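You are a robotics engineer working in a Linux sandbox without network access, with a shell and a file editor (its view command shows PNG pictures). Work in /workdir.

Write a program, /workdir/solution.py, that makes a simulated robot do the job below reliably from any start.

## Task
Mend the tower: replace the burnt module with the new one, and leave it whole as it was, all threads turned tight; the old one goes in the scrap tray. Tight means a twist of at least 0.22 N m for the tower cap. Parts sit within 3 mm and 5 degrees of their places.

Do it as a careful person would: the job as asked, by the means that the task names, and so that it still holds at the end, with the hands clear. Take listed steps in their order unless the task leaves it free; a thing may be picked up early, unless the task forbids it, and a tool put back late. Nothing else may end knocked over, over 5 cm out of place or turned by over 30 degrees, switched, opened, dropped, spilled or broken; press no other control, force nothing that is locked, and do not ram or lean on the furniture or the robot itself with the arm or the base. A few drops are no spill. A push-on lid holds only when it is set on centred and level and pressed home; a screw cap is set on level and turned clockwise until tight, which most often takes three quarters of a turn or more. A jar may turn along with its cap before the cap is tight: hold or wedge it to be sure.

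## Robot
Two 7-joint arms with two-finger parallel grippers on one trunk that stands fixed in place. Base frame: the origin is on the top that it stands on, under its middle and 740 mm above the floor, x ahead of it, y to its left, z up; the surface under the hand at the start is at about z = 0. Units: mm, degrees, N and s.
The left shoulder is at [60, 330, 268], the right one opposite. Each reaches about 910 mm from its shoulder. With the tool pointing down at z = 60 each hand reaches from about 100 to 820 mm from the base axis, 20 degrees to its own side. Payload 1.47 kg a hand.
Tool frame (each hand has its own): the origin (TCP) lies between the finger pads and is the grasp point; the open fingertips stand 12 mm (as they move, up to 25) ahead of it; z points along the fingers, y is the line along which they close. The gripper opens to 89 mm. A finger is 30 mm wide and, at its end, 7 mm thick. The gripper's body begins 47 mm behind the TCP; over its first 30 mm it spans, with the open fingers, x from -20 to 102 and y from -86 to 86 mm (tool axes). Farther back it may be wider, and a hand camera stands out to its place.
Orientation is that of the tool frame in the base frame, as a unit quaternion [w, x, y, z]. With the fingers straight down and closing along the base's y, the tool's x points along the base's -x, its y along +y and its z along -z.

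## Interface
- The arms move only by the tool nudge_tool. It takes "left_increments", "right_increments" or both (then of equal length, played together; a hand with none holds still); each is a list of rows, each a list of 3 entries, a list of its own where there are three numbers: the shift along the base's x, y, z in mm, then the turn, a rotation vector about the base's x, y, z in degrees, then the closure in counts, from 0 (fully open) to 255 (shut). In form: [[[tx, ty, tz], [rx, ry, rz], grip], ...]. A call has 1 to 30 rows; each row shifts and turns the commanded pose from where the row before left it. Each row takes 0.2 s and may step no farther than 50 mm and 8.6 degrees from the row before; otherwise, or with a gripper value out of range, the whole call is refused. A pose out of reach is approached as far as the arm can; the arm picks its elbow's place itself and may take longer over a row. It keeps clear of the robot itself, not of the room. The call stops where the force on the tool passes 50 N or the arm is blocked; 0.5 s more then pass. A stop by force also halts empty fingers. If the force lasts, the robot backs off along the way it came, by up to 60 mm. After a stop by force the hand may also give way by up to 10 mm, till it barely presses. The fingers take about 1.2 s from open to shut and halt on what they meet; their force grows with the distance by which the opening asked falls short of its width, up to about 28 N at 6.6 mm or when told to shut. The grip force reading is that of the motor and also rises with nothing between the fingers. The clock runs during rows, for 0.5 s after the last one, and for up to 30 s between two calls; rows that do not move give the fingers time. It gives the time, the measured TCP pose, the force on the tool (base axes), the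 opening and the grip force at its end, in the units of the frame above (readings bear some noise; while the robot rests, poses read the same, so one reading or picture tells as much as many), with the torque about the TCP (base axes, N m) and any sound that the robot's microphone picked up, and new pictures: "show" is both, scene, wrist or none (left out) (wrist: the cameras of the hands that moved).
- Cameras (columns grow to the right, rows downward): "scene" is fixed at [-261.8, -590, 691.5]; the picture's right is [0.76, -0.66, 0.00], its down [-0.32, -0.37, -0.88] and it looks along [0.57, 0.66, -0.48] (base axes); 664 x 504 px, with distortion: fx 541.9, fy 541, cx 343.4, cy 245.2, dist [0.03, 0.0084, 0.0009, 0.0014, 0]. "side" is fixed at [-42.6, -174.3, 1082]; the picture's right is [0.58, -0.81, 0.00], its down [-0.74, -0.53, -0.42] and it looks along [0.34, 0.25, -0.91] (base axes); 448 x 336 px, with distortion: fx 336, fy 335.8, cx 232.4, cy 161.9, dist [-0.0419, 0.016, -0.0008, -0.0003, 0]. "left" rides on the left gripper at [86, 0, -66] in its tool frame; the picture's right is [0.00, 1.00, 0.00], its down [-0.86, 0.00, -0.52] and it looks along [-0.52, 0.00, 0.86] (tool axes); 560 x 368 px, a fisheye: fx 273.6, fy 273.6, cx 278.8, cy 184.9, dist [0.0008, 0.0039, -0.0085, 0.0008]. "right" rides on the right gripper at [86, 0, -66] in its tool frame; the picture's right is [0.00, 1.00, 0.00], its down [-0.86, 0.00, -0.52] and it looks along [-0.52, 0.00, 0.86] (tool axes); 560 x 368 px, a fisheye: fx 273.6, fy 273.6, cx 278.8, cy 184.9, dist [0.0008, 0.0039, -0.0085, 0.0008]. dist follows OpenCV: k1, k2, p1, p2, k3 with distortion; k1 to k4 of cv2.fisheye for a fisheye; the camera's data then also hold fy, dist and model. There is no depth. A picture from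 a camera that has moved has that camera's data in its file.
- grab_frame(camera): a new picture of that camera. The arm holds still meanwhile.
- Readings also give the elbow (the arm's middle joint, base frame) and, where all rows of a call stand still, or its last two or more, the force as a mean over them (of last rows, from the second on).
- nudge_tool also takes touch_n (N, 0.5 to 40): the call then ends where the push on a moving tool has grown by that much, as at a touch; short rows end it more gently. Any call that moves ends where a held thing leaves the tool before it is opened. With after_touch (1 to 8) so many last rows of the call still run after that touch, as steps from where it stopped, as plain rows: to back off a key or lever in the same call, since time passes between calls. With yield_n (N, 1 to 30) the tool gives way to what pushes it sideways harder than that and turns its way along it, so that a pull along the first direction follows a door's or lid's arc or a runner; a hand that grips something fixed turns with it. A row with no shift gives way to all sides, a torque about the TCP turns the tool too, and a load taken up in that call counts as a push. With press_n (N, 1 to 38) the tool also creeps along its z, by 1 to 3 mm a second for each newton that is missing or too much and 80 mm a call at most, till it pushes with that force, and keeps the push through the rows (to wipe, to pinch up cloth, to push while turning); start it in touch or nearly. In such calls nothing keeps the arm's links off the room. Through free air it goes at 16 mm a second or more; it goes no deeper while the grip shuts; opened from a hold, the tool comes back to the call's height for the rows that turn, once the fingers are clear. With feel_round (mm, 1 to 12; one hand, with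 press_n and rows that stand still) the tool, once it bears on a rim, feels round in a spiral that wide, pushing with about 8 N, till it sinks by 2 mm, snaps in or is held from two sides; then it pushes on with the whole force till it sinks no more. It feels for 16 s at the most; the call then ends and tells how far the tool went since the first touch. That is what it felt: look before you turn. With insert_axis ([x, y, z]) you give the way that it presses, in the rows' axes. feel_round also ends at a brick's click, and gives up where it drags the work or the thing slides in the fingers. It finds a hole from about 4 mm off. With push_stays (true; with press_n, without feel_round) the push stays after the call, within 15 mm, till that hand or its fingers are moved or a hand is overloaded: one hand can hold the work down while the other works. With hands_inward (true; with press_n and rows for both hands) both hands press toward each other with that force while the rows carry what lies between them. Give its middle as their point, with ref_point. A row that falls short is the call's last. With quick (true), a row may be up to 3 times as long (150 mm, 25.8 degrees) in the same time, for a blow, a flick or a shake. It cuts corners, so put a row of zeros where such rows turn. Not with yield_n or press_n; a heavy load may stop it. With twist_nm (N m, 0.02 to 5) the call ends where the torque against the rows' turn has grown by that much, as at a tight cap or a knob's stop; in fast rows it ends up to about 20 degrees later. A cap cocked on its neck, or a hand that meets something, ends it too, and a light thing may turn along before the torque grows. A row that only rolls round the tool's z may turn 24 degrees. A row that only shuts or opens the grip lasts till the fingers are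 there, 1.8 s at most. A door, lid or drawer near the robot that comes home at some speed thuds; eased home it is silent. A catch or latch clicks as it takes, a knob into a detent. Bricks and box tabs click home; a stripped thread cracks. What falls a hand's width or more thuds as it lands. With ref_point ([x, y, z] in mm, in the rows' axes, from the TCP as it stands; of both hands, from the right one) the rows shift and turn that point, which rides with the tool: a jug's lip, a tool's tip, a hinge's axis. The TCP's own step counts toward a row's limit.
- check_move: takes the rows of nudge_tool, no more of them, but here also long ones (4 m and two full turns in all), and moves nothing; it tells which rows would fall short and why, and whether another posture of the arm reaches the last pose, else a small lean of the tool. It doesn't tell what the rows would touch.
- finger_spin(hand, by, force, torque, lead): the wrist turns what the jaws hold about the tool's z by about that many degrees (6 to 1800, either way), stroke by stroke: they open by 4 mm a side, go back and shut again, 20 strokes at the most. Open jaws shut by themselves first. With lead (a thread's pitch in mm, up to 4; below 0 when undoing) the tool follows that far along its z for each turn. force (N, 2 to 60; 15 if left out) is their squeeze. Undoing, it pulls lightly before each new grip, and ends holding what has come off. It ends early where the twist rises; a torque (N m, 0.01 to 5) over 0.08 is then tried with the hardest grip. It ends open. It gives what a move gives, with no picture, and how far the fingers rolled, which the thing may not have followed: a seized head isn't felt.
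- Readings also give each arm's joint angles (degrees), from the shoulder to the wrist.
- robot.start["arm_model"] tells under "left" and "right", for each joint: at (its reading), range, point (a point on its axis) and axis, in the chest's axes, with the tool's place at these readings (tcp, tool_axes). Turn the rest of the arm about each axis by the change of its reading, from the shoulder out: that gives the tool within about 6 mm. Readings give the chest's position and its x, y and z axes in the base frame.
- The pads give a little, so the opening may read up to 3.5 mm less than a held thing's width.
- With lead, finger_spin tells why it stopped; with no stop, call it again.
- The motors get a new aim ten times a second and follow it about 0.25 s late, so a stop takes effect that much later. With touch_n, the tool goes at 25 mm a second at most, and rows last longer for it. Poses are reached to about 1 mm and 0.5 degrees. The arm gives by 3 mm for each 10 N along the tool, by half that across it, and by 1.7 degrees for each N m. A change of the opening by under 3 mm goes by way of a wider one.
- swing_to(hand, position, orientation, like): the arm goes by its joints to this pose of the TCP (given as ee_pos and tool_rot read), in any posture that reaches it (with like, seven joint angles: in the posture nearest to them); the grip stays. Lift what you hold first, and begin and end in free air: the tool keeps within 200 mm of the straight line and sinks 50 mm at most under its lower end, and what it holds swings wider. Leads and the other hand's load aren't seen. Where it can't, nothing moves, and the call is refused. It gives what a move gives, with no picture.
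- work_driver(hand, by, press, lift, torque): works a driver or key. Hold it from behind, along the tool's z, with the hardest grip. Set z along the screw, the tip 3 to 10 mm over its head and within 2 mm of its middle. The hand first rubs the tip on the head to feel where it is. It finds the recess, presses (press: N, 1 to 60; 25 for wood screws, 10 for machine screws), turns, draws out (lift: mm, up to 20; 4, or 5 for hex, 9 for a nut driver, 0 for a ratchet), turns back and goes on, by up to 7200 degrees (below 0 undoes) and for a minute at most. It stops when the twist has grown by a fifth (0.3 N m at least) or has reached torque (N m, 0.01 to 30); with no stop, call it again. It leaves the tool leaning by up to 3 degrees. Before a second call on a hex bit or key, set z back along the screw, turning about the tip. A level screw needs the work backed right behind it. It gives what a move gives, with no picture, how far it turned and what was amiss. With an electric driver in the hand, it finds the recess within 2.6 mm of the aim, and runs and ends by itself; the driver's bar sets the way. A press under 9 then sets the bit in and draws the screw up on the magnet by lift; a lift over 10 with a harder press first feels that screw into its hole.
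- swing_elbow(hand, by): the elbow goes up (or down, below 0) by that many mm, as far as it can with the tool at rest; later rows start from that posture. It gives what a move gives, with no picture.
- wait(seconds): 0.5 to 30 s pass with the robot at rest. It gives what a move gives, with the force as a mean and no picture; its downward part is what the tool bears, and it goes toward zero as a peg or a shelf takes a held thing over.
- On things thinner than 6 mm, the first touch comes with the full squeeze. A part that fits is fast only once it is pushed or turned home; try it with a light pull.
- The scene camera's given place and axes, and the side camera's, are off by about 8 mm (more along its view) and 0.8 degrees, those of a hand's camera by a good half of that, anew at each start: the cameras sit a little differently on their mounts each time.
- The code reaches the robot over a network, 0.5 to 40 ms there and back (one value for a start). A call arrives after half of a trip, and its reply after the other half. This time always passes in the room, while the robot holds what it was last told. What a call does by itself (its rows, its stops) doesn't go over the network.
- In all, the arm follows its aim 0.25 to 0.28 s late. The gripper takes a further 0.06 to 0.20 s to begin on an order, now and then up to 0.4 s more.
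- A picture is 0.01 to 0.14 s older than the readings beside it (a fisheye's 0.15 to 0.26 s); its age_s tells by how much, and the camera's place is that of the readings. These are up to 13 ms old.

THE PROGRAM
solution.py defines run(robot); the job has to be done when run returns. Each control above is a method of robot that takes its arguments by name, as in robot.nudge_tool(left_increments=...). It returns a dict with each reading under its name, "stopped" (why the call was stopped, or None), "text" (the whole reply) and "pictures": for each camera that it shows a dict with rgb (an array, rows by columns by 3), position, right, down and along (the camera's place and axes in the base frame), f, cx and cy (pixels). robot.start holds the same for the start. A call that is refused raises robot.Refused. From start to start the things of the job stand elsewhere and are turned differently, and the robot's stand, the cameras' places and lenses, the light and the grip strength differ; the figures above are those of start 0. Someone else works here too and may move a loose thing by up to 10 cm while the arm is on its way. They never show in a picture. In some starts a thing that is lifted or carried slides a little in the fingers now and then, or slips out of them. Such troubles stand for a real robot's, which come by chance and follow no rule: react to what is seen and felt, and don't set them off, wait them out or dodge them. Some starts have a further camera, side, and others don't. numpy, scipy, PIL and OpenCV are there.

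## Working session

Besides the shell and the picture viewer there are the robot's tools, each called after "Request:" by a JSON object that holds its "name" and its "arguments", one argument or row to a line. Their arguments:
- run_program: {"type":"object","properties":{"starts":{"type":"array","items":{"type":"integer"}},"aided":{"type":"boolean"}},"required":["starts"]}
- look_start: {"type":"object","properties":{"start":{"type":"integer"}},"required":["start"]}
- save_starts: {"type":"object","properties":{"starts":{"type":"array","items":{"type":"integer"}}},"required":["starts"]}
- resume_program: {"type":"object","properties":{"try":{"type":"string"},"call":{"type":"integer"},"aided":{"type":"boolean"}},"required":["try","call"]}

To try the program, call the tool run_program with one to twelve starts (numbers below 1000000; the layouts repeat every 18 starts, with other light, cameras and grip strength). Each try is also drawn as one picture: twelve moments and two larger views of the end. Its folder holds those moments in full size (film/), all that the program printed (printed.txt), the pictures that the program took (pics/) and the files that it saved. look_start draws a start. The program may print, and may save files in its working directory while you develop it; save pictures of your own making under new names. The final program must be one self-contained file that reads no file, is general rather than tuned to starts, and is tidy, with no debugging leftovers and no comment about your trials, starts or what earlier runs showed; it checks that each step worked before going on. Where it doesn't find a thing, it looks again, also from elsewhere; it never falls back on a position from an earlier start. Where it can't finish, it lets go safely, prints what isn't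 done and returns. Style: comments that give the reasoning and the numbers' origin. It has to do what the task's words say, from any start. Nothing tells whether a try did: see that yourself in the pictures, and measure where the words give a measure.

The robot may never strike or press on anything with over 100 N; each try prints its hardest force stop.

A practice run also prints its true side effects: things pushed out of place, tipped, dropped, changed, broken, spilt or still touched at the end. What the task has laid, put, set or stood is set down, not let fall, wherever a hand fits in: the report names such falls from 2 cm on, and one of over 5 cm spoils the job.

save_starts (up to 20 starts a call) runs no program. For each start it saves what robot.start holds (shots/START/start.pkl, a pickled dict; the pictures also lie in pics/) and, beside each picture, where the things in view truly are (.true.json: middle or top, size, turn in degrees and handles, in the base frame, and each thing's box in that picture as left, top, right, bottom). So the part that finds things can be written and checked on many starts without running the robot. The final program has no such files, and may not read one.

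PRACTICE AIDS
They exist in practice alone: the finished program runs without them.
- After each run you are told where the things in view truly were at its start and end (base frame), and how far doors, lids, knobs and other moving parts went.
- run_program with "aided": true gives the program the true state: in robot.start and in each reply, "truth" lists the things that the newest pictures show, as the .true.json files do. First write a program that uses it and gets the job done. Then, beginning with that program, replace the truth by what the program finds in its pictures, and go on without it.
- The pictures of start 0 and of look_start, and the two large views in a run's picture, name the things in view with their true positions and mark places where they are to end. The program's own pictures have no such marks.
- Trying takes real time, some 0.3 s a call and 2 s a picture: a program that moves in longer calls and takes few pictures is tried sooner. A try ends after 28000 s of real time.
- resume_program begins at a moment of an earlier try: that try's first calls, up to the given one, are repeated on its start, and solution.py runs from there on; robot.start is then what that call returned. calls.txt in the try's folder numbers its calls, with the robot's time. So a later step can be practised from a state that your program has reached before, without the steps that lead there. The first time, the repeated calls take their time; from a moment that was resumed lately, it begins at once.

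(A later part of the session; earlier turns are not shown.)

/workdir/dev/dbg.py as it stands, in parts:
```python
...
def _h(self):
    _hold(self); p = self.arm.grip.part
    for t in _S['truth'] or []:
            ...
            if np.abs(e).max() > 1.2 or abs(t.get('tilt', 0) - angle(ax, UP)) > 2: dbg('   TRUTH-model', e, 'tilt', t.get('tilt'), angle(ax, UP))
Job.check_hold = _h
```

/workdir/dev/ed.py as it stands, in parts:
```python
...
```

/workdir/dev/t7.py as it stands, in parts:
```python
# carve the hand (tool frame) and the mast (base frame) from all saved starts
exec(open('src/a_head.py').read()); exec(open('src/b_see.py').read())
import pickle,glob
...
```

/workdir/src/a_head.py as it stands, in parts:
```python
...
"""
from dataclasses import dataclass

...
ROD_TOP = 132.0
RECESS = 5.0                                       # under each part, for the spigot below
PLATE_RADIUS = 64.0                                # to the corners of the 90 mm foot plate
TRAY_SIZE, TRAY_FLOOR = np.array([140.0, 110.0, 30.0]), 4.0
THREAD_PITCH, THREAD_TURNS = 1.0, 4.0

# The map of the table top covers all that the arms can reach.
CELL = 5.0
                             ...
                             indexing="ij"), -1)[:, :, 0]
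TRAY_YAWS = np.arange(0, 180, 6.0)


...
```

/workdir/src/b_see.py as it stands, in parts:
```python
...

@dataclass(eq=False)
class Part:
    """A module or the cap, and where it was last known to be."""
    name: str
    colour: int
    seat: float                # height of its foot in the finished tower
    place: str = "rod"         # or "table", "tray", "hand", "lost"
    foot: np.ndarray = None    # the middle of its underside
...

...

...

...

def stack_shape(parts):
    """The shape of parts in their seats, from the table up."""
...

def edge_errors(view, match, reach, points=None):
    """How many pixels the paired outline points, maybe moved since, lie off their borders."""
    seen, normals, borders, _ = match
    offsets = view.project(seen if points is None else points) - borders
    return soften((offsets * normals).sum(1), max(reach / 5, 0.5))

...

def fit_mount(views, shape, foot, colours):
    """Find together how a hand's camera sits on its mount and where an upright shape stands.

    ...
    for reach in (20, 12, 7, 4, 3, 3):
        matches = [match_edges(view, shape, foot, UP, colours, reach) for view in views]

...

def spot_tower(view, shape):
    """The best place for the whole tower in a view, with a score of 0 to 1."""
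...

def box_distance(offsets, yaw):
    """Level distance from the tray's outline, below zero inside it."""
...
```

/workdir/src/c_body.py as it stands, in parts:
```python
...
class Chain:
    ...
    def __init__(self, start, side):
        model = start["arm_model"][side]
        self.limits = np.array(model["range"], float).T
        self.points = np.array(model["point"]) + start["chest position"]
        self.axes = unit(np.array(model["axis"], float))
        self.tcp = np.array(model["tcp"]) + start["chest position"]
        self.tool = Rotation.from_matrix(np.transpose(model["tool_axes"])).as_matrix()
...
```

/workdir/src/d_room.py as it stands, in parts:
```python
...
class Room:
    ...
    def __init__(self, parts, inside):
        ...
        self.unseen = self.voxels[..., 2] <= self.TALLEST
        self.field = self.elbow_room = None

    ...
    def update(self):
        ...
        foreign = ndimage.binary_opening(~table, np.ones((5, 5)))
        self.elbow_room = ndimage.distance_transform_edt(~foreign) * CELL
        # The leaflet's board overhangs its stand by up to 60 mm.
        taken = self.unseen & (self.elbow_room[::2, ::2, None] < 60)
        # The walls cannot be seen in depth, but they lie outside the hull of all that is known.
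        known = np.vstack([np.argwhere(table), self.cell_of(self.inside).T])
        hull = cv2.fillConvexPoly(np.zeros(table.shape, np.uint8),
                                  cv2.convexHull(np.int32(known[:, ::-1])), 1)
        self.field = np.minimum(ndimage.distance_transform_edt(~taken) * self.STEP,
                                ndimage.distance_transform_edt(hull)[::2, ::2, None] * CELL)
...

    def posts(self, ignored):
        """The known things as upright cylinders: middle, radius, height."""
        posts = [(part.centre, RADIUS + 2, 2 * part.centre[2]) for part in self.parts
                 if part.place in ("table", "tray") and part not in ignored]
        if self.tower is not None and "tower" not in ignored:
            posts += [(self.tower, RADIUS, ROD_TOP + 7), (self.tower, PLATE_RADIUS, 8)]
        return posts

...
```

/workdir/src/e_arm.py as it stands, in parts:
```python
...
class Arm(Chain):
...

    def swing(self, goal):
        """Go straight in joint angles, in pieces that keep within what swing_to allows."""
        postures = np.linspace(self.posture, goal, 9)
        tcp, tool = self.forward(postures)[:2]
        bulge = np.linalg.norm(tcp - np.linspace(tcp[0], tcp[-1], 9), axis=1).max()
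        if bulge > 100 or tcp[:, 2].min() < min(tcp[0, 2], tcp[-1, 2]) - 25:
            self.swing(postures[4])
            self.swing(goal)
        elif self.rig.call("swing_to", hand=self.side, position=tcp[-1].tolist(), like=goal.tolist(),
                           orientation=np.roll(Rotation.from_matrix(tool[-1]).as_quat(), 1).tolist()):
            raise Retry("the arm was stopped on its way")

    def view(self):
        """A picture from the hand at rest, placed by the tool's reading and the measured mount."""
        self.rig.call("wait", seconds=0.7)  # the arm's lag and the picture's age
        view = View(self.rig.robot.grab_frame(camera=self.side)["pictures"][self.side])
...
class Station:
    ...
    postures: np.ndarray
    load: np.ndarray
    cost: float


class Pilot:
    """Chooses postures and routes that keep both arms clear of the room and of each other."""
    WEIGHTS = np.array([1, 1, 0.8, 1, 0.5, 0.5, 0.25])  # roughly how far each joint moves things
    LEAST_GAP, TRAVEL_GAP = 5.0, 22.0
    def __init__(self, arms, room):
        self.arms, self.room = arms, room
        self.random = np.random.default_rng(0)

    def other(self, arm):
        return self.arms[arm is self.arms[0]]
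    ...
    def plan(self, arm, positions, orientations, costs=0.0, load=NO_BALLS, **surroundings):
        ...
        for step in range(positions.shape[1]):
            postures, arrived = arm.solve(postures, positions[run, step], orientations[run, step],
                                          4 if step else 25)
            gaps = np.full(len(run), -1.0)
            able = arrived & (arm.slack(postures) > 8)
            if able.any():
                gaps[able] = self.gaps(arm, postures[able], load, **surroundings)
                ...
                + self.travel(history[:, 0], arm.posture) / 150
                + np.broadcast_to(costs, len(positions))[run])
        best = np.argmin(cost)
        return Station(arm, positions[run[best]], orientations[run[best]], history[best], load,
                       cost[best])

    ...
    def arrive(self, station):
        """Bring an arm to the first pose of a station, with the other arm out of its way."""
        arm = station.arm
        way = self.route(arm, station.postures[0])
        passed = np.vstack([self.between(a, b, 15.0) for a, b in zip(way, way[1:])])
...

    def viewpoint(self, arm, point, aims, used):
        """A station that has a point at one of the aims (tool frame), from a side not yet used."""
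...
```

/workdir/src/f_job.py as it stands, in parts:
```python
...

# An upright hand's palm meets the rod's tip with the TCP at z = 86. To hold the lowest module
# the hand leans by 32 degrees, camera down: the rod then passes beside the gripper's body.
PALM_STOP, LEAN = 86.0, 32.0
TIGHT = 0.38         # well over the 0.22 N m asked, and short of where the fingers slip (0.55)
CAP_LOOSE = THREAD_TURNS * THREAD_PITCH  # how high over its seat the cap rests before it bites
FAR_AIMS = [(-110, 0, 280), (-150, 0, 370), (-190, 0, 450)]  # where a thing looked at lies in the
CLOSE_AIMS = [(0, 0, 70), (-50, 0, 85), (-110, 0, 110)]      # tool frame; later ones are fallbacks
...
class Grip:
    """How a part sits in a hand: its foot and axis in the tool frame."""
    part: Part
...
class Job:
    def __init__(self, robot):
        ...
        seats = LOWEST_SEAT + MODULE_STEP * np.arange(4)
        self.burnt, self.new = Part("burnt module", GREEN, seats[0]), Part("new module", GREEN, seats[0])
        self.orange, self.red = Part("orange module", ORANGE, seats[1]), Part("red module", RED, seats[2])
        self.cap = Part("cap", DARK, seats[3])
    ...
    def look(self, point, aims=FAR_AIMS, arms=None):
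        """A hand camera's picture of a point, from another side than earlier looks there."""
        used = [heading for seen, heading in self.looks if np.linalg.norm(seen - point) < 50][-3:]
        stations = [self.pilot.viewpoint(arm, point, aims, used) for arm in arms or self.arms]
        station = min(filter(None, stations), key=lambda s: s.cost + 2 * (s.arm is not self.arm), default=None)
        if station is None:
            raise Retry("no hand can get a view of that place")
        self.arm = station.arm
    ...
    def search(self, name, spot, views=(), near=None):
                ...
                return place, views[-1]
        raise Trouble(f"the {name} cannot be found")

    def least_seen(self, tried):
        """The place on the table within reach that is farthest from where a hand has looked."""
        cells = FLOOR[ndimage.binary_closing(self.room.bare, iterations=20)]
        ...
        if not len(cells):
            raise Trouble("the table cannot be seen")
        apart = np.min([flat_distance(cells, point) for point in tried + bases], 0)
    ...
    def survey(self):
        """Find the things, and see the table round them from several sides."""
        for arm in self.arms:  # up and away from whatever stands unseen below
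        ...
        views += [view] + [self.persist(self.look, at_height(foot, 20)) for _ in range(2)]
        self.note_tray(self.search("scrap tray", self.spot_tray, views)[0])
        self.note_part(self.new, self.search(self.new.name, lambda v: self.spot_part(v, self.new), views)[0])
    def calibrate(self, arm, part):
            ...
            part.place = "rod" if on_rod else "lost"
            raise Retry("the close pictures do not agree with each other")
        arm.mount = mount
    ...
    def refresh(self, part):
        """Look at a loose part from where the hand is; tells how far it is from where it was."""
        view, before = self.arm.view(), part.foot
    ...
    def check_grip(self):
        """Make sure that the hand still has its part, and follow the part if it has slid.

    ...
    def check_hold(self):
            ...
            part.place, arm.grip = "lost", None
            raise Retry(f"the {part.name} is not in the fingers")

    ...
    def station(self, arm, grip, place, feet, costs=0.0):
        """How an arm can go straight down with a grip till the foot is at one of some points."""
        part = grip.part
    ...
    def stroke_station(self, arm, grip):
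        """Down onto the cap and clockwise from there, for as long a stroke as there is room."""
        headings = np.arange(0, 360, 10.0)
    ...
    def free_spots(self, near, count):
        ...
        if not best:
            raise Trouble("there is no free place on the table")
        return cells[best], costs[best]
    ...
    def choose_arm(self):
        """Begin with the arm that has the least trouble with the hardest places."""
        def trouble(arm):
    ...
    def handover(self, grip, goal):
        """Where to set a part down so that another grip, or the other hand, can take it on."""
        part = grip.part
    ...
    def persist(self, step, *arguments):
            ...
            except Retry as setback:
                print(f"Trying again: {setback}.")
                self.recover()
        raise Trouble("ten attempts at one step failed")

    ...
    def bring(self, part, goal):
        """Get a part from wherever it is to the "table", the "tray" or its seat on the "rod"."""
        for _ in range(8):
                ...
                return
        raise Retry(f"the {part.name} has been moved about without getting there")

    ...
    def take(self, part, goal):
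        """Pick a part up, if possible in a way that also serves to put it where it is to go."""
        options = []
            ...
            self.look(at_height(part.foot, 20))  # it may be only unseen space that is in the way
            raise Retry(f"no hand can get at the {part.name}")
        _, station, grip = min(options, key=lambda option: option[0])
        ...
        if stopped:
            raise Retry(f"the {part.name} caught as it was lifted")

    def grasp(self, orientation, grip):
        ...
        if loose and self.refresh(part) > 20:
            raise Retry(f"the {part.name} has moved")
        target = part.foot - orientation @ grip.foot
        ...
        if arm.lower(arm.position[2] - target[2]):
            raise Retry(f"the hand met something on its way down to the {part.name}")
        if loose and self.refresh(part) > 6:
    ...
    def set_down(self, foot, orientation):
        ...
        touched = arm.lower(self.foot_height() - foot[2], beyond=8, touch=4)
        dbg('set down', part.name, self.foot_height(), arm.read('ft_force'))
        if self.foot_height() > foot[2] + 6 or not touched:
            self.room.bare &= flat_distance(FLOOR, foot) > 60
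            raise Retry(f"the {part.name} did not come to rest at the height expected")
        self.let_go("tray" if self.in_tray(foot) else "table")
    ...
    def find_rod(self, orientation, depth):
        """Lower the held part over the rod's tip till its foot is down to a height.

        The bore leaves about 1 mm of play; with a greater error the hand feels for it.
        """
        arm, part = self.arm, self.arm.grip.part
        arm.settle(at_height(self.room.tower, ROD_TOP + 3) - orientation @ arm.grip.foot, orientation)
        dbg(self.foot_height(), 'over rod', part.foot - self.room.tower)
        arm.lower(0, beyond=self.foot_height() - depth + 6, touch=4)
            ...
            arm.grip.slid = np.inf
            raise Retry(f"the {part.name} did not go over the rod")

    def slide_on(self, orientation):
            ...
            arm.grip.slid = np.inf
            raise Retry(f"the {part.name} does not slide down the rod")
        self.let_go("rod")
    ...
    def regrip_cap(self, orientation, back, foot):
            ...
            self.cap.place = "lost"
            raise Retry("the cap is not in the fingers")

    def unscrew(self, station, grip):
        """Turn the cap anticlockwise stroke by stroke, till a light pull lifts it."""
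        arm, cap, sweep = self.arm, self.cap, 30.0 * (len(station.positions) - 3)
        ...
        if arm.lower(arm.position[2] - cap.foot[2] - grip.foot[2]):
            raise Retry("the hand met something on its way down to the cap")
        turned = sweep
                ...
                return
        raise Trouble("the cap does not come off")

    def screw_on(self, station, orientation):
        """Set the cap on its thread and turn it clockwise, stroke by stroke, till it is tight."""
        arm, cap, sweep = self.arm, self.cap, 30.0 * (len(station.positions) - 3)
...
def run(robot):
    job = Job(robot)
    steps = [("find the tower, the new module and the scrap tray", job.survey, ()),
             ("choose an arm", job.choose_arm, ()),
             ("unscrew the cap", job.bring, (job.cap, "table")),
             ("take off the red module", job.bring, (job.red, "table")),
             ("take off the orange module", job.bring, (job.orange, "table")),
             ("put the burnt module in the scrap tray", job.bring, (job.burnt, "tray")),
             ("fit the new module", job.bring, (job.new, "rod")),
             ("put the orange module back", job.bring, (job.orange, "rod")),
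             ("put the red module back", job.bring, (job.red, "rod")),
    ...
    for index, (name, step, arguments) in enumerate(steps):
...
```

View /workdir/v/m.png

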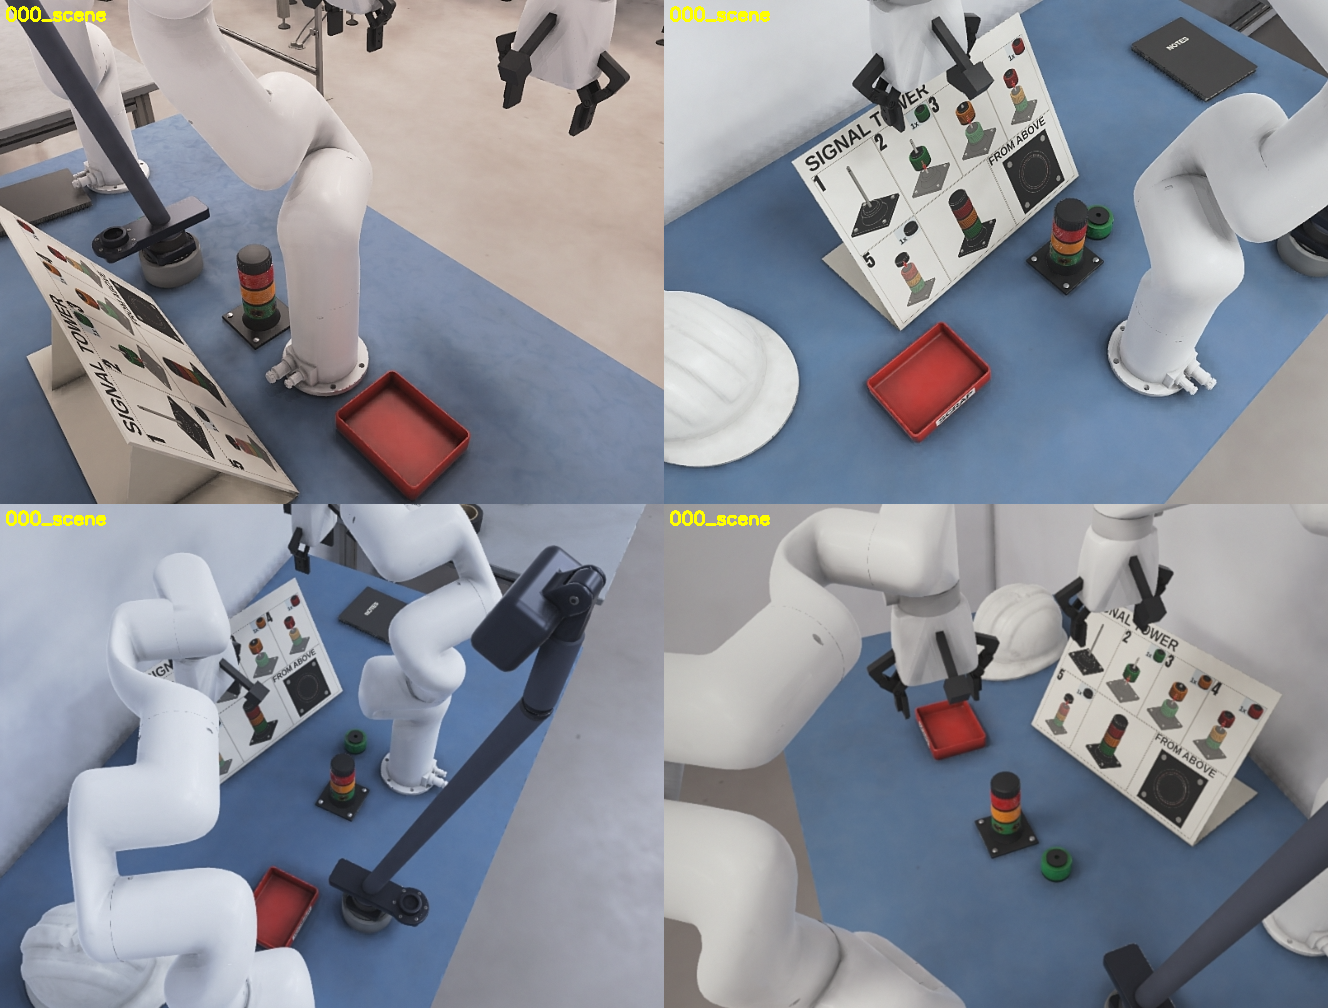

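```bash
cd /workdir; cat > /tmp/p.py <<'EOF'
exec(open('dev/ld.py').read())
s=start(13); print(s['arm_model']['left']['range'], s['arm_model']['right']['range'])
for k in range(18):
    T=truth(k); print(k, {n:(np.round(t['centre']).astype(int).tolist(), round(t.get('yaw',0))) for n,t in T.items() if 'centre' in t and not any(w in n for w in ('module','cap','tower','scrap'))})
EOF
python3 /tmp/p.py; grep -h "REFUSED" runs/012_*/log.txt | cut -c1-600 | sort | uniq | head -4; tail -n 30 runs/012_start3/log.txt | cut -c1-160 | head -12
```

```text
[[-175.0, 175.0], [-116.0, 118.0], [-175.0, 175.0], [-3.0, 181.0], [-175.0, 175.0], [-95.0, 178.0], [-175.0, 175.0]] [[-175.0, 175.0], [-116.0, 118.0], [-175.0, 175.0], [-3.0, 181.0], [-175.0, 175.0], [-95.0, 178.0], [-175.0, 175.0]]
0 {'hard hat': ([430, 620, 70], -70), 'notebook': ([370, -450, 7], -96)}
1 {}
2 {}
3 {'hard hat': ([480, 720, 70], -70)}
4 {'hard hat': ([480, 720, 70], -70)}
5 {'hard hat': ([430, 720, 70], -70)}
6 {'hard hat': ([480, 720, 70], -70)}
7 {'hard hat': ([480, 820, 70], -70), 'notebook': ([420, -250, 7], -96)}
8 {'notebook': ([320, -750, 7], -96)}
9 {'hard hat': ([480, 720, 70], -70)}
10 {}
11 {'notebook': ([420, -250, 7], -96)}
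12 {}
13 {}
14 {'hard hat': ([380, 320, 70], -70), 'notebook': ([320, -750, 7], -96)}
15 {'hard hat': ([430, 670, 70], -70)}
16 {'hard hat': ([480, 720, 70], -70)}
17 {'hard hat': ([480, 720, 70], -70)}
[233 359s] REFUSED swing_to {'hand': 'left', 'position': [342.74434836994004, -12.330953354283906, 301.1668264571791], 'like': [-7.33239872368063, -9.413152221828717, 32.35299015026989, 123.63942826820995, -124.92378845745783, -46.49744866070857, 9.88294311051296], 'orientation': [0.04050838644821021, -0.139202438886839, 0.917 it found no way there; nothing moved
[240 374s] REFUSED swing_to {'hand': 'left', 'position': [455.19785049115524, -58.212340426876494, 372.09179710735543], 'like': [-4.882811779090229, -7.00513262207919, 30.462803435606528, 121.76391323865022, -97.65554031016941, -25.934014925398404, 75.77692375195389], 'orientation': [0.17711620952821236, 0.721935722610991, -0. it found no way there; nothing moved
[243 375s] REFUSED swing_to {'hand': 'left', 'position': [554.942934376046, -23.04596249539395, 416.78470674219795], 'like': [-11.34324718481269, -0.09944565330790667, 31.67121586038119, 115.58562633019109, -81.95791358512054, -21.39817630431786, 48.10369518995539], 'orientation': [0.08968116467113281, 0.6827889173652416, -0.4 it found no way there; nothing moved
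[246 377s] REFUSED swing_to {'hand': 'left', 'position': [419.08149843984336, -79.91412296808983, 386.738700833205], 'like': [-28.879221006970045, -14.2825543407808, 54.69882134399906, 116.88979225729227, -105.14983287039333, -33.22830331937834, 92.57377221651986], 'orientation': [0.19074940759341988, 0.727364108611646, -0.469 it found no way there; nothing moved
[233 359s] PRINT Trying again: swing_to was refused: it found no way there; nothing moved.
[235 360s] grip orange module dfoot [ 0.16 -0.    0.03] dang 0.21 shares [0.72 0.74] open 50.0
[236 366s]   swing right [ 285. -393.  589.] [ -82.  -30.   28.   71.   19.  134. -106.] off 7
[236 366s] PRINT Trying again: the left arm found no clear route.
[238 371s] grip orange module dfoot [ 0.16 -0.01  0.02] dang 0.19 shares [0.72 0.74] open 50.0
[239 374s]   swing left [578. -64. 241.] [ 14.  16.  21. 113. -72.  11.  46.] 
[240 374s] REFUSED swing_to {'hand': 'left', 'position': [455.19785049115524, -58.212340426876494, 372.09179710735543], 'like': [-4.882811779090229, -7.00513262
[240 374s] PRINT Trying again: swing_to was refused: it found no way there; nothing moved.
[242 375s] grip orange module dfoot [ 0.09 -0.05  0.  ] dang 0.08 shares [0.64 0.65] open 50.0
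[243 375s] REFUSED swing_to {'hand': 'left', 'position': [554.942934376046, -23.04596249539395, 416.78470674219795], 'like': [-11.34324718481269, -0.09944565330
[243 375s] PRINT Trying again: swing_to was refused: it found no way there; nothing moved.
[245 377s] grip orange module dfoot [ 0.08 -0.03  0.01] dang 0.08 shares [0.65 0.65] open 50.0
```

```bash
cd /workdir; cp -r src src_v1; cat > /tmp/e.py <<'EOF'
exec(open('/workdir/dev/ed.py').read())
# body
sub('c_body.py','''        self.limits = np.array(model["range"], float).T
''','''        self.limits = np.array(model["range"], float).T
        # swing_to refuses to flip the wrist over, so the fifth and sixth joints keep to one side.
        self.limits[:, 4], self.limits[0, 5] = (-120, 120), 10
''')
# room
sub('d_room.py','self.field = self.elbow_room = None','self.field = self.taken = None')
sub('d_room.py','''        self.elbow_room = ndimage.distance_transform_edt(~foreign) * CELL
        # The leaflet's board overhangs its stand by up to 60 mm.
        taken = self.unseen & (self.elbow_room[::2, ::2, None] < 60)
''','''        # The leaflet's board overhangs its stand by up to 60 mm.
        near = ndimage.distance_transform_edt(~foreign) * CELL < 60
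        self.taken = self.unseen & near[::2, ::2, None]
''')
sub('d_room.py','ndimage.distance_transform_edt(~taken)','ndimage.distance_transform_edt(~self.taken)')
sub('d_room.py','''    def posts(self, ignored):''','''    def prospects(self, point, lenses):
        """How much of the taken space near a point each camera place might show to be free.

        Only steep rays that end on bare table count; flatter ones are mostly cut off on the way.
        """
        self.update()
        voxels = self.voxels[self.taken & (flat_distance(self.voxels[:, :, :1], point) < 160)][::3]
        rays = unit(voxels - lenses[:, None])
        ends = voxels - rays * voxels[:, 2:] / np.minimum(rays[..., 2:], -0.1)
        return np.sum((rays[..., 2] < -0.8) & self.bare[tuple(self.cell_of(ends))], axis=1)

    def posts(self, ignored):''')
sub('d_room.py','''        posts = [(part.centre, RADIUS + 2, 2 * part.centre[2]) for part in self.parts
                 if part.place in ("table", "tray") and part not in ignored]
        if self.tower is not None and "tower" not in ignored:
            posts += [(self.tower, RADIUS, ROD_TOP + 7), (self.tower, PLATE_RADIUS, 8)]
''','''        posts = [(part.centre, RADIUS + 2, part.top) for part in self.parts
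                 if part.place not in ("hand", "lost", *ignored) and part not in ignored]
        if self.tower is not None and "rod" not in ignored:
            posts += [(self.tower, 4, ROD_TOP), (self.tower, RADIUS + 2, LOWEST_SEAT + 5),
                      (self.tower, PLATE_RADIUS, PLATE_HEIGHT)]
''')
sub('a_head.py','''RECESS = 5.0                                       # under each part, for the spigot below
PLATE_RADIUS = 64.0                                # to the corners of the 90 mm foot plate
''','''PLATE_RADIUS, PLATE_HEIGHT = 64.0, 6.0             # to the corners of the 90 mm foot plate
''')
# parts
span('b_see.py','''    place: str = "rod"''','def stack_shape','''    place: str = "lost"        # or "rod", "table", "tray", "hand"
    foot: np.ndarray = None    # the middle of its underside
    axis: np.ndarray = None    # from there toward its top

    @property
    def shape(self):
        return CAP_SHAPE if self.colour == DARK else module_shape(self.colour)

    @property
    def height(self):
        return self.shape[-1][1]

    @property
    def centre(self):
        return self.foot + self.axis * self.height / 2

    @property
    def tilt(self):
        """0 if it stands upright, 90 if it lies on its side, 180 if it is upside down."""
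        return 90 * round(angle(self.axis, UP) / 90)

    @property
    def top(self):
        return self.centre[2] + (RADIUS if self.tilt == 90 else self.height / 2)

    def rest(self, tilt):
        """How high its foot is over what it rests on."""
        return {0: 0.0, 90: RADIUS, 180: self.height}[tilt]


''')
sub('b_see.py','''



def edge_errors''','''

def edge_errors''')
# arms
span('e_arm.py','    def swing(self, goal):','    def view(self):','''    def swing(self, goal):
        """Go straight in joint angles, in pieces that keep within what swing_to allows."""
        postures = np.linspace(self.posture, goal, 9)
        tcp, tool = self.forward(postures)[:2]
        bulge = np.linalg.norm(tcp - np.linspace(tcp[0], tcp[-1], 9), axis=1).max()
        if bulge > 100 or tcp[:, 2].min() < min(tcp[0, 2], tcp[-1, 2]) - 25:
            self.swing(postures[4])
            self.swing(goal)
            return
        quaternion = np.roll(Rotation.from_matrix(tool[-1]).as_quat(), 1)
        if self.rig.call("swing_to", hand=self.side, position=tcp[-1].tolist(),
                         orientation=quaternion.tolist(), like=goal.tolist()):
            raise Retry("the arm was stopped on its way")

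''')
sub('e_arm.py','''    load: np.ndarray
    cost: float
''','''    load: np.ndarray
    cost: float

    @property
    def heading(self):
        return azimuth_of(self.orientations[0, :, 1]) - 90
''')
sub('e_arm.py','''        self.random = np.random.default_rng(0)
''','''        self.random = np.random.default_rng(0)
        self.latest, self.shunned = None, []  # stations; the shunned ones led to a setback
''')
sub('e_arm.py','''            postures, arrived = arm.solve(postures, positions[run, step], orientations[run, step],
                                          4 if step else 25)
            gaps = np.full(len(run), -1.0)
            able = arrived & (arm.slack(postures) > 8)
''','''            postures, able = arm.solve(postures, positions[run, step], orientations[run, step],
                                       4 if step else 25)
            able &= arm.slack(postures) > 8
            if step:  # a leap means that a joint has gone round through its limit
                able &= np.abs(postures - history[:, -1]).max(1) < 60
            gaps = np.full(len(run), -1.0)
''')
sub('e_arm.py','''                + np.broadcast_to(costs, len(positions))[run])
''','''                + np.broadcast_to(costs, len(positions))[run])
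        for station in self.shunned:
            cost += 1.5 * (station.arm is arm) * (self.travel(history[:, 0], station.postures[0]) < 20)
''')
sub('e_arm.py','''        arm = station.arm
        way = self.route''','''        arm, self.latest = station.arm, station
        way = self.route''')
span('e_arm.py','    def viewpoint(self',None,'''    def viewpoint(self, arm, point, aims, leans, judge, open_sight):
        """A station that has a point at one of the aims (tool frame); judge prices lens places."""
        headings = np.arange(0, 360, 15.0)
        orientations = np.vstack([hand_axes(headings, lean) for lean in leans])
        stations = []
        for rank, aim in enumerate(np.array(aims, float)):
            positions = point - orientations @ aim
            # Thin balls along the line of sight, up to 190 mm from the point, keep it open.
            lengths = np.arange(120, open_sight * np.linalg.norm(aim - LENS) - 190, 40)[:, None]
            sight = np.c_[LENS + lengths * unit(aim - LENS), np.full(len(lengths), 5)]
            stations.append(self.plan(arm, positions[:, None], orientations[:, None],
                                      rank + judge(positions + orientations @ LENS), sight))
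            if stations[-1] and stations[-1].cost < rank + 3.5:  # the next cannot be much better
                break
        return cheapest(stations)


def cheapest(stations):
    return min(filter(None, stations), key=lambda station: station.cost, default=None)
''')
EOF
python3 /tmp/e.py
cat > src/f_eyes.py <<'EOF'

# ------------------------------------------------------------------------------ keeping track

FAR_AIMS = [(-110, 0, 280), (-150, 0, 370), (-190, 0, 450)]  # where a thing looked at lies in the
CLOSE_AIMS = [(0, 0, 70), (-50, 0, 85), (-110, 0, 110)]      # tool frame; later ones are fallbacks


class Scout:
    """Finds out where the things are, and keeps the room's map."""

    def __init__(self, robot):
        self.rig = Rig(robot)
        self.arms = [Arm(self.rig, side) for side in ("left", "right")]
        self.arm = self.arms[0]  # the one at work
        seats = LOWEST_SEAT + MODULE_STEP * np.arange(4)
        self.parts = [Part("burnt module", GREEN, seats[0]), Part("new module", GREEN, seats[0]),
                      Part("orange module", ORANGE, seats[1]), Part("red module", RED, seats[2]),
                      Part("cap", DARK, seats[3])]
        self.burnt, self.new, self.orange, self.red, self.cap = self.parts

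        # Wherever the robot and the cameras are, with a little air round them, there is no wall.
        body = np.vstack([balls_of(MAST)] + [arm.balls(arm.posture[None])[0] for arm in self.arms])
        inside = body[:, None, :3] + (body[:, None, 3:] + 40) * toward(np.arange(0, 360, 45.0))
        cameras = [picture["position"] for picture in robot.start["pictures"].values()]
        self.room = Room(self.parts, np.vstack([inside.reshape(-1, 3), cameras]))
        for ball in body[body[:, 2] < 140]:
            self.room.explain(ball, ball[3] + 15)
        self.pilot = Pilot(self.arms, self.room)
        self.looks = []  # points looked at, and from which direction

    def look(self, point, aims=FAR_AIMS, leans=(0, -15, 15), arms=None, exploring=False):
        """A hand camera's picture of a point, from another side than earlier looks there.

        Exploring, it seeks the side that clears the most doubt about the space round the point.
        """
        used = [side for seen, side in self.looks if np.linalg.norm(seen - point) < 50][-4:]

        def judge(lenses):
            sides = unit(lenses - point)
            costs = 4 * np.max([0.8 - np.linalg.norm(sides - side, axis=1) for side in used]
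                               + [np.zeros(len(lenses))], axis=0)
            if exploring:
                gains = self.room.prospects(point, lenses)
                costs = costs / 2 + 8 * (1 - gains / max(gains.max(), 1))
            return costs

        stations = []
        for arm in arms or (self.arm, self.pilot.other(self.arm)):
            if not any(station and station.cost < 4.5 for station in stations):
                stations.append(self.pilot.viewpoint(arm, point, aims, leans, judge, not exploring))
        station = cheapest(stations)
        if station is None:
            raise Retry("no hand can get a view of that place")
        self.pilot.arrive(station)
        if not self.arm.grip:
            self.arm = station.arm
        view = station.arm.view()
        self.looks.append((point, unit(view.position - point)))
        self.room.take_in(view)
        return view

    def explore(self, point):
        self.look(at_height(point, 20), leans=(-15, 0, 10, 20), exploring=True)

    def fixed_views(self):
        robot = self.rig.robot
        names = [name for name in ("scene", "side") if name in robot.start["pictures"]]
        return [View(robot.grab_frame(camera=name)["pictures"][name]) for name in names]

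    def search(self, name, spot, views=(), near=None):
        """Find a thing with a hand camera aimed at it. spot(view) gives a score, a place and more.

        Hints from the given and the fixed pictures are followed up first, then the least seen
        parts of the table. Gives what spot gave, less the score.
        """
        tried, hints = [], [spot(view)[:2] for view in views] + [(0.45, near)]
        for attempt in range(14):
            if attempt % 3 == 1:  # the arms have moved since, and may have uncovered it
                hints += [spot(view)[:2] for view in self.fixed_views()]
            open_hints = [(score - 0.3 * sum(flat_distance(point, t) < 60 for t in tried), point)
                          for score, point in hints if score > 0.25 and point is not None]
            score, point = best_of(open_hints)[:2]
            point = at_height(point if score > 0.1 else self.least_seen(tried), 20)
            tried.append(point)
            try:
                score, *found = spot(self.look(point))
            except Retry:
                continue
            dbg('search', name, point, score, found)
            if score > 0.55 and flat_distance(found[0], point) < 130:
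                return found
            hints.append((score, found[0]))
        raise Trouble(f"the {name} cannot be found")

    def least_seen(self, tried):
        """The place on the table within reach that is farthest from where a hand has looked."""
        bases = [arm.shoulder for arm in self.arms]
        cells = FLOOR[ndimage.binary_closing(self.room.bare, iterations=20)]
        cells = cells[np.min([flat_distance(cells, base) for base in bases], 0) < 650]
        if not len(cells):
            raise Trouble("the table cannot be seen")
        apart = np.min([flat_distance(cells, point) for point in tried + bases], 0)
        return cells[np.argmax(np.minimum(apart, 300) - 0.2 * flat_distance(cells, [0, 0]))]

    def spot_part(self, view, part, axes):
        """The best score, foot and axis for a part that rests somewhere with one of some axes."""
        room, found = self.room, []
        others = [other.centre for other in self.parts
                  if other.place in ("table", "tray") and other is not part] + [room.tower]
        for point in patches(view, part.colour, part.height / 2 + 3):
            floor = room.floor_at(point)
            if min(flat_distance(others, point)) > 35 and (floor or table_around(view, point, 42) > 0.3):
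                found += [fit_resting([view], part, at_height(point, floor), axis) for axis in axes]
        return best_of(found)

    def find_tray(self, views=()):
        self.note_tray(*self.search("scrap tray", spot_tray, views, self.room.tray))

    def note_tray(self, middle, yaw):
        self.room.tray, self.room.tray_yaw = middle, yaw
        self.room.explain(middle, np.hypot(*TRAY_SIZE[:2]) / 2)

    def note_tower(self, foot, parts):
        self.room.tower = foot
        self.room.explain(foot, PLATE_RADIUS)
        for part in parts:
            part.place, part.foot, part.axis = "rod", at_height(foot, part.seat), UP

    def note_part(self, part, foot, axis):
        part.foot, part.axis = foot, axis
        part.place = "tray" if self.room.in_tray(part.centre) else "table"
        self.room.explain(part.centre, RADIUS + 10)

    def on_rod(self):
        return [part for part in self.parts if part.place == "rod"]

    def survey(self):
        """Find the things, and see the table round them from several sides."""
        for arm in self.arms:  # up and away from whatever stands unseen below
            arm.closure, arm.clear_height = OPEN, Room.TALLEST + 70
            arm.go(at_height(arm.position, max(arm.position[2], arm.clear_height)))
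        views = [View(picture) for picture in self.rig.robot.start["pictures"].values()]
        for view in views:
            self.room.take_in(view)
        stack = [self.burnt, self.orange, self.red, self.cap]
        foot, _ = self.search("tower", lambda view: spot_tower(view, stack_shape(stack)), views)
        self.note_tower(foot, stack)
        for _ in range(2):
            with suppress(Retry):
                views.append(self.look(at_height(foot, 20)))
        self.find_tray(views)
        self.note_part(self.new, *self.search(
            self.new.name, lambda view: self.spot_part(view, self.new, [UP]), views))
        for site in (foot, self.new.foot, self.room.tray) * 2:
            # The camera swings round the hand on a radius of 120 mm, 110 mm over what it holds.
            dbg('room at', site, self.room.openness(at_height(site, 150)))
            if self.room.openness(at_height(site, 150)) < 135:
                with suppress(Retry):
                    self.explore(site)

    def calibrate(self, arm, part):
        """Measure a hand camera's mount, and with it exactly where the part or its tower is."""
        stack = self.on_rod() if part.place == "rod" else []
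        shape, foot = (stack_shape(stack), self.room.tower) if stack else (part.shape, part.foot)
        colours, point = [band[3] for band in shape], at_height(part.centre, 120 if stack else 25)
        views = [self.look(point, CLOSE_AIMS, leans, [arm])
                 for leans in [(0, -10)] * 3 + [(LEAN, 20)] * 2]
        guess = np.mean([fit_pose([view], shape, foot, part.axis, colours, LEVEL, doubt=16)[0]
                         for view in views], axis=0)
        mount, foot, share = fit_mount(views, shape, guess, part.axis, colours)
        dbg('calib', arm.side, mount, foot, share)
        if share < 0.5:
            part.place = "rod" if stack else "lost"
            raise Retry("the close pictures do not agree with each other")
        arm.mount = mount
        if stack:
            self.note_tower(foot, stack)
        else:
            self.note_part(part, foot, part.axis)

    def refresh(self, part):
        """Look at a loose part from where the hand is; tells how far it is from where it was."""
        before = part.foot
        score, foot, axis = self.spot_part(self.arm.view(), part, [part.axis])
        dbg('refresh', part.name, score, foot, axis, before)
        if score < (0.2 if part.place == "tray" else 0.55) or flat_distance(foot, before) > 120:
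            part.place = "lost"
            raise Retry(f"the {part.name} is not where it was")
        self.note_part(part, foot, axis)
        return flat_distance(foot, before)

    def spot_on_rod(self, view, part):
        """Note a part as on the rod, in its seat or caught at the thread, if the view shows it."""
        found = []
        for height in (part.seat, ROD_TOP - 14, ROD_TOP - 7):
            foot = at_height(self.room.tower, height)
            foot = fit_pose([view], part.shape, foot, UP, (part.colour,), UP[None], doubt=5)[0]
            found.append((outline_share(view, part.shape, foot, UP, (part.colour,)), foot))
        share, foot = best_of(found)[:2]
        dbg('on rod?', part.name, [(round(f[0], 2), round(f[1][2] - part.seat, 1)) for f in found])
        if share > 0.3:
            part.place, part.foot, part.axis = "rod", foot, UP
        return share > 0.3

    def find_again(self, part):
        """Find a part that has slipped or been moved, and see which way up it is."""
        if flat_distance(part.foot, self.room.tower) < 40:
            if self.spot_on_rod(self.look(at_height(self.room.tower, 120), CLOSE_AIMS), part):
                return
        axes = [UP, -UP, *toward(np.arange(0, 360, 45.0))]
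        self.note_part(part, *self.search(
            part.name, lambda view: self.spot_part(view, part, axes), near=part.foot))
        try:
            views = [self.look(part.centre, CLOSE_AIMS) for _ in range(2)]
        except Retry:  # out of a hand's reach for now; the far picture has to do
            return
        point = at_height(part.centre, self.room.floor_at(part.centre))
        self.note_part(part, *best_of([fit_resting(views, part, point, axis) for axis in axes])[1:])
        dbg('found again', part.name, part.foot, part.axis)

    def check_grip(self):
        """Make sure that the hand still has its part, and follow the part if it has slid."""
        arm, grip = self.arm, self.arm.grip
        part, view = grip.part, self.arm.view()
        self.check_hold()
        tcp, axes = arm.position, arm.orientation
        foot, axis = grip.pictured or (grip.foot, grip.axis)
        colours, before = (part.colour, DARK), (tcp + axes @ foot, axes @ axis)
        # Between flat pads a cylinder can only tip about the tool's y.
        now = fit_pose([view], part.shape, *before, colours, axes.T, axes.T[1:2], doubt=8)
        shares = [outline_share(view, part.shape, *pose, colours) for pose in (before, now)]
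        seen_foot, seen_axis = (now[0] - tcp) @ axes, now[1] @ axes
        slid = max(np.linalg.norm(seen_foot - foot), angle(seen_axis, axis))
        dbg('grip', part.name, 'dfoot', seen_foot - foot, 'dang', angle(seen_axis, axis), 'shares', np.array(shares), 'open', arm.read('opening'))
        if not grip.pictured:
            grip.pictured = seen_foot, seen_axis
        elif slid > 0.7 and shares[0] < 0.8 * shares[1]:  # the old pose fits clearly worse
            grip.foot, grip.axis = grip.foot + seen_foot - foot, unit(grip.axis + seen_axis - axis)
            grip.pictured, grip.slid = (seen_foot, seen_axis), grip.slid + slid
            dbg('SLID', grip.slid)
        return view

    def check_hold(self):
        """Tell the height of the held part's foot, or raise if the fingers have lost it."""
        arm, part = self.arm, self.arm.grip.part
        part.foot = arm.position + arm.orientation @ arm.grip.foot
        if not arm.holds_part():
            part.place, arm.grip = "lost", None
            raise Retry(f"the {part.name} is not in the fingers")
        return part.foot[2]
EOF
rm src/f_job.py
cat > src/g_job.py <<'EOF'

# ------------------------------------------------------------------------------ the job

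TIGHT = 0.38  # well over the 0.22 N m asked, and short of where the fingers slip (0.55)
CAP_LOOSE = THREAD_TURNS * THREAD_PITCH  # how high over its seat the cap rests before it bites


@dataclass
class Grip:
    """How a part sits in a hand: its foot and axis in the tool frame."""
    part: Part
    foot: np.ndarray
    axis: np.ndarray
    pictured: tuple = None  # foot and axis as the last picture gave them, with the fit's bias
    slid: float = 0.0       # mm or degrees, whichever is more, since it was taken

    @classmethod
    def planned(cls, part, lean, tilt=0):
        """The grip of a hand with some lean on a part that rests with some tilt."""
        # Shut on a part, the fingertips reach 23 mm below the TCP, a leaning one's corner 27.5.
        # They must stay above the part's foot, and an upright palm above the rod.
        rise, ahead = 28.5, lean / 8
        if not lean and not tilt:
            rise = np.clip(PALM_STOP + 4 - part.seat, 26.0, 36.0)
        if tilt == 90:
            ahead = -rise if lean else -part.height / 2
        to_tool = hand_axes(0.0, lean).T
        return cls(part, to_tool @ [ahead, 0, part.rest(tilt) - rise],
                   to_tool @ turn([0, tilt, 0]) @ UP)

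    @property
    def lean(self):
        """The hand's lean that would hold the part upright."""
        return (np.degrees(np.arctan2(-self.axis[0], -self.axis[2])) + 100) % 360 - 100

    @property
    def tilt(self):
        """The least tilt that the part can be set down with; it settles from 15 degrees off."""
        return int(np.clip(90 * np.ceil((self.lean - MOST_LEAN - 15) / 90), 0, 180))

    def hand_axes(self, heading, tilt):
        return hand_axes(heading, min(self.lean - tilt, MOST_LEAN))

    @property
    def balls(self):
        half = self.part.height / 2
        return np.array([[*(self.foot + half * self.axis), np.hypot(RADIUS, half)]])


class Job(Scout):
    """Moves the parts about."""
    tight = False  # whether the cap has been screwed home

    # -------------------------------------------------------------------------- planning

    def station(self, arm, grip, place, feet, costs=0.0, tilt=0, heading=None):
        """How an arm can go straight down with a grip till the foot is at one of some points."""
        part = grip.part
        if place == "rod" and part is self.cap:
            return self.stroke_station(arm, grip) if abs(grip.lean) < 5 else None
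        if place == "rod" and grip.lean < LEAN - 6 and feet[0][2] + grip.foot[2] < PALM_STOP:
            return None
        headings = np.arange(0, 360, 10.0 if len(feet) == 1 else 30.0)
        if heading is not None:
            headings = np.array([heading])
        orientations = np.tile(grip.hand_axes(headings, tilt), (len(feet), 1, 1))
        lowest = np.repeat(feet, len(headings), 0) - orientations @ grip.foot
        depth = ROD_TOP + 35 - feet[0][2] if place == "rod" else 65
        lifts = np.linspace(depth, 0, 2 + int(depth / 35))[:, None] * UP
        return self.pilot.plan(
            arm, lowest[:, None] + lifts, np.repeat(orientations[:, None], len(lifts), 1),
            np.repeat(np.broadcast_to(costs, len(feet)), len(headings)), grip.balls,
            ignored=(part, "rod") if place == "rod" else (part,))

    def stroke_station(self, arm, grip):
        """Down onto the cap and clockwise from there, for as long a stroke as there is room."""
        headings, stations = np.arange(0, 360, 10.0), []
        for sweep in (240, 180, 120, 90, 60):
            turns = np.r_[0, np.arange(0, sweep + 1, STROKE_STEP), sweep]
            heights = np.r_[ROD_TOP + 35, np.full(len(turns) - 2, self.cap.seat), ROD_TOP + 35]
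            positions = self.room.tower + (heights + grip.foot[2])[:, None] * UP
            orientations = np.stack([hand_axes(headings - turned) for turned in turns], 1)
            stations.append(self.pilot.plan(arm, np.tile(positions, (len(headings), 1, 1)),
                                            orientations, 180 / sweep, ignored=("rod",)))
            if stations[-1] and stations[-1].cost < 5:
                break
        return cheapest(stations)

    def free_spots(self, near, count):
        """Places of bare table with room round them, the best first, and what each costs."""
        room = self.room
        cells = FLOOR[::10, ::10].reshape(-1, 3)
        spaces = [ndimage.distance_transform_edt(room.bare)[::10, ::10].ravel() * CELL,
                  box_distance(cells - room.tray, room.tray_yaw)]
        spaces += [flat_distance(cells, middle) - radius for middle, radius, _ in room.posts(())]
        space = np.min(spaces, axis=0)
        costs = flat_distance(cells, near) / 200 + np.maximum(80 - space, 0) / 20
        # Near its base an arm is cramped, and a leaning hand needs room behind the new module.
        shy = [(arm.shoulder, 220) for arm in self.arms] + [(self.new.foot, 160)]
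        costs += sum(np.maximum(radius - flat_distance(cells, point), 0) / 60 for point, radius in shy)
        best = [i for i in np.argsort(costs) if space[i] > RADIUS + 15][:count]
        if not best:
            raise Trouble("there is no free place on the table")
        return cells[best], costs[best]

    def destination(self, arm, grip, goal):
        """A station that puts a part upright at its goal, or None."""
        room = self.room
        if grip.tilt:
            return None
        if goal == "rod":
            return self.station(arm, grip, goal, [at_height(room.tower, grip.part.seat)])
        if goal == "tray":  # the middle, or 20 mm from it
            offsets = np.vstack([np.zeros(3), 20 * toward(room.tray_yaw + np.arange(0, 360, 90.0))])
            return self.station(arm, grip, goal, room.tray + TRAY_FLOOR * UP + offsets,
                                [0, 1, 1, 1, 1])
        return self.station(arm, grip, goal, *self.free_spots(grip.part.foot, 16))

    def ways(self, part, tilt):
        """The arms and grips that a part can be taken with, the arm at work first.

        A fallen part is taken leaning far back: leaning forward then rights it by 90 degrees.
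        """
        return [(arm, Grip.planned(part, lean, tilt))
                for arm in (self.arm, self.pilot.other(self.arm))
                for lean in ((LEAN - 90, 0) if tilt else (0, LEAN))]

    def choose_arm(self):
        """Begin with the arm that has the least trouble with the hardest places."""
        def trouble(arm):
            low = Grip.planned(self.new, LEAN)
            stations = [self.destination(arm, Grip.planned(self.cap, 0), "rod"),
                        self.destination(arm, low, "rod"), self.destination(arm, low, "tray"),
                        self.station(arm, low, "table", [self.new.foot])]
            dbg('arm', arm.side, [s and round(s.cost, 1) for s in stations])
            return sum(min(station.cost, worst) if station else worst
                       for station, worst in zip(stations, (30, 30, 7, 7)))
        self.arm = min(self.arms, key=trouble)

    def handover(self, grip, goal):
        """Where to set a part down so that another grip, or the other hand, can take it on."""
        part, tilt, stations = grip.part, grip.tilt, []
        ways = self.ways(part, tilt)
        onward = [(arm, after) for arm, after in ways
                  if after.tilt < tilt or self.destination(arm, after, goal)]
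        spots, costs = self.free_spots(part.foot, 60)
        for index in (*range(6), *range(6, len(spots), 4))[:len(spots)]:
            feet = [spots[index] + part.rest(tilt) * UP]
            there = cheapest([self.station(*way, "table", feet, costs[index], tilt)
                              for way in (onward or ways)[:3]])
            if there:
                stations.append(self.station(self.arm, grip, "table", feet, there.cost, tilt,
                                             there.heading if tilt == 90 else None))
                if stations[-1] and stations[-1].cost < 8:
                    break
        return cheapest(stations)

    # -------------------------------------------------------------------------- handling

    def persist(self, step, *arguments):
        """Run a step; after a setback free the hands and try afresh, another way if there is one."""
        for _ in range(10):
            try:
                return step(*arguments)
            except Retry as setback:
                print(f"Trying again: {setback}.")
                self.pilot.shunned += filter(None, [self.pilot.latest])
                self.free_hands()
        raise Trouble("ten attempts at one step failed")

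    def free_hands(self):
        with suppress(Retry):
            if self.arm.grip:
                self.check_hold()
        for arm in self.arms:
            if not arm.grip and arm.closure == SHUT:
                arm.set_fingers(AJAR)
            arm.rise()
            if not arm.grip:
                arm.set_fingers(OPEN)

    def give_up(self):
        """Leave nothing in a hand: set it on a free place, or failing that, where the hand is."""
        with suppress(Trouble):
            if self.arm.grip:
                self.persist(self.bring, self.arm.grip.part, "table")
        if self.arm.grip:
            self.arm.lower(self.arm.position[2])
            self.arm.grip = None
        self.free_hands()

    def bring(self, part, goal):
        """Get a part from wherever it is to the "table", the "tray" or its seat on the "rod"."""
        for _ in range(12):
            if part.place == "lost":
                self.find_again(part)
            if part.place == "hand":
                self.put(goal)
            elif part.place != goal or goal == "rod" and not self.seated(part):
                self.take(part, goal)
            else:
                return
        raise Retry(f"the {part.name} has been moved about without getting there")

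    def seated(self, part):
        return self.tight if part is self.cap else abs(part.foot[2] - part.seat) < 2.5

    def take(self, part, goal):
        """Pick a part up, if possible in a way that also serves to put it where it is to go."""
        options, heading = [], azimuth_of(part.axis) if part.tilt == 90 else None
        for arm, grip in self.ways(part, part.tilt):
            station = self.station(arm, grip, part.place, [part.foot], 0, part.tilt, heading)
            if station:
                onward = self.destination(arm, grip, goal)
                options.append((station.cost + (onward.cost if onward else 12) + grip.lean / LEAN
                                + 2 * (arm is not self.arm), station, grip))
                dbg('way', part.name, arm.side, grip.lean, station.cost, onward and onward.cost)
                if options[-1][0] < 9:  # good enough
                    break
        if not options:
            self.explore(part.foot)  # it may be only unseen space that is in the way
            raise Retry(f"no hand can get at the {part.name}")
        _, station, grip = min(options, key=lambda option: option[0])
        arm = self.arm = station.arm
        if arm.mount is None:
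            self.calibrate(arm, part)
            return
        self.pilot.arrive(station)
        if part is self.cap and part.place == "rod":
            self.unscrew(station, grip)
        else:
            self.grasp(station.orientations[0], grip)
        self.check_grip()
        stopped = arm.rise()
        self.check_hold()
        if stopped:
            raise Retry(f"the {part.name} caught as it was lifted")

    def grasp(self, orientation, grip):
        arm, part = self.arm, grip.part
        loose = part.place != "rod"
        if loose and self.refresh(part) > 10:
            raise Retry(f"the {part.name} has moved")
        foot, axis = part.foot, part.axis  # a picture from above places it best
        target = foot - orientation @ grip.foot
        arm.settle(at_height(target, arm.clear_height - 15), orientation, 1.5)
        if arm.lower(arm.position[2] - target[2]):
            raise Retry(f"the hand met something on its way down to the {part.name}")
        if loose and self.refresh(part) > 5:
            raise Retry(f"the {part.name} has moved")
        arm.settle(target, orientation, 0.5)
        # The pads centre the part and stand it along themselves; the rest stays as it was.
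        grip.foot = (foot - arm.position) @ arm.orientation * [1, 0, 1]
        grip.axis = unit(axis @ arm.orientation * [1, 0, 1])
        arm.set_fingers(SHUT)
        arm.grip, part.place = grip, "hand"

    def put(self, goal):
        """Carry the held part to its goal, or to a place on the table from which it can go on."""
        grip, room = self.arm.grip, self.room
        self.check_grip()
        askew = goal == "rod" and grip.slid > (3 if grip.part is self.cap else 6)
        station = None if askew else self.destination(self.arm, grip, goal)
        if station is None:
            station, goal = self.handover(grip, goal), "table"
        if station is None:
            raise Retry(f"there is no place in reach for the {grip.part.name}")
        foot, slid = station.positions[-1] + station.orientations[-1] @ grip.foot, grip.slid
        self.pilot.arrive(station)
        view = self.check_grip()
        if grip.slid > slid + 3:  # the plan no longer fits
            return
        if goal == "tray":
            score, middle, _ = spot_tray(view)
            dbg('tray', score, middle, room.tray)
            if score < 0.3 or flat_distance(middle, room.tray) > 15:
                self.find_tray()
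                if flat_distance(foot, room.tray) > 22:
                    return
                self.pilot.arrive(station)
        orientation = grip.hand_axes(station.heading, grip.tilt)
        if goal != "rod":
            self.set_down(foot, orientation)
        elif grip.part is self.cap:
            self.screw_on(station, orientation)
        else:
            self.slide_on(orientation)

    def let_go(self, place):
        arm, part = self.arm, self.arm.grip.part
        part.axis = turn(azimuth_of(arm.orientation[:, 1]) * UP) @ turn([arm.grip.tilt, 0, 0]) @ UP
        arm.grip, part.place = None, place
        self.free_hands()

    def set_down(self, foot, orientation):
        arm, part = self.arm, self.arm.grip.part
        arm.settle(foot + 50 * UP - orientation @ arm.grip.foot, orientation, 2.0)
        touched = arm.lower(self.check_hold() - foot[2], beyond=8, touch=4)
        dbg('set down', part.name, self.check_hold(), arm.read('ft_force'))
        if self.check_hold() > foot[2] + 6 or not touched:
            self.room.bare &= flat_distance(FLOOR, foot) > 10
            raise Retry(f"the {part.name} did not come to rest at the height expected")
        self.let_go("tray" if self.room.in_tray(foot) else "table")
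        self.refresh(part)

    def find_rod(self, orientation, depth):
        """Lower the held part over the rod's tip till its foot is down to a height.

        The bore leaves about 1 mm of play; with a greater error the hand feels for it.
        """
        arm, part = self.arm, self.arm.grip.part
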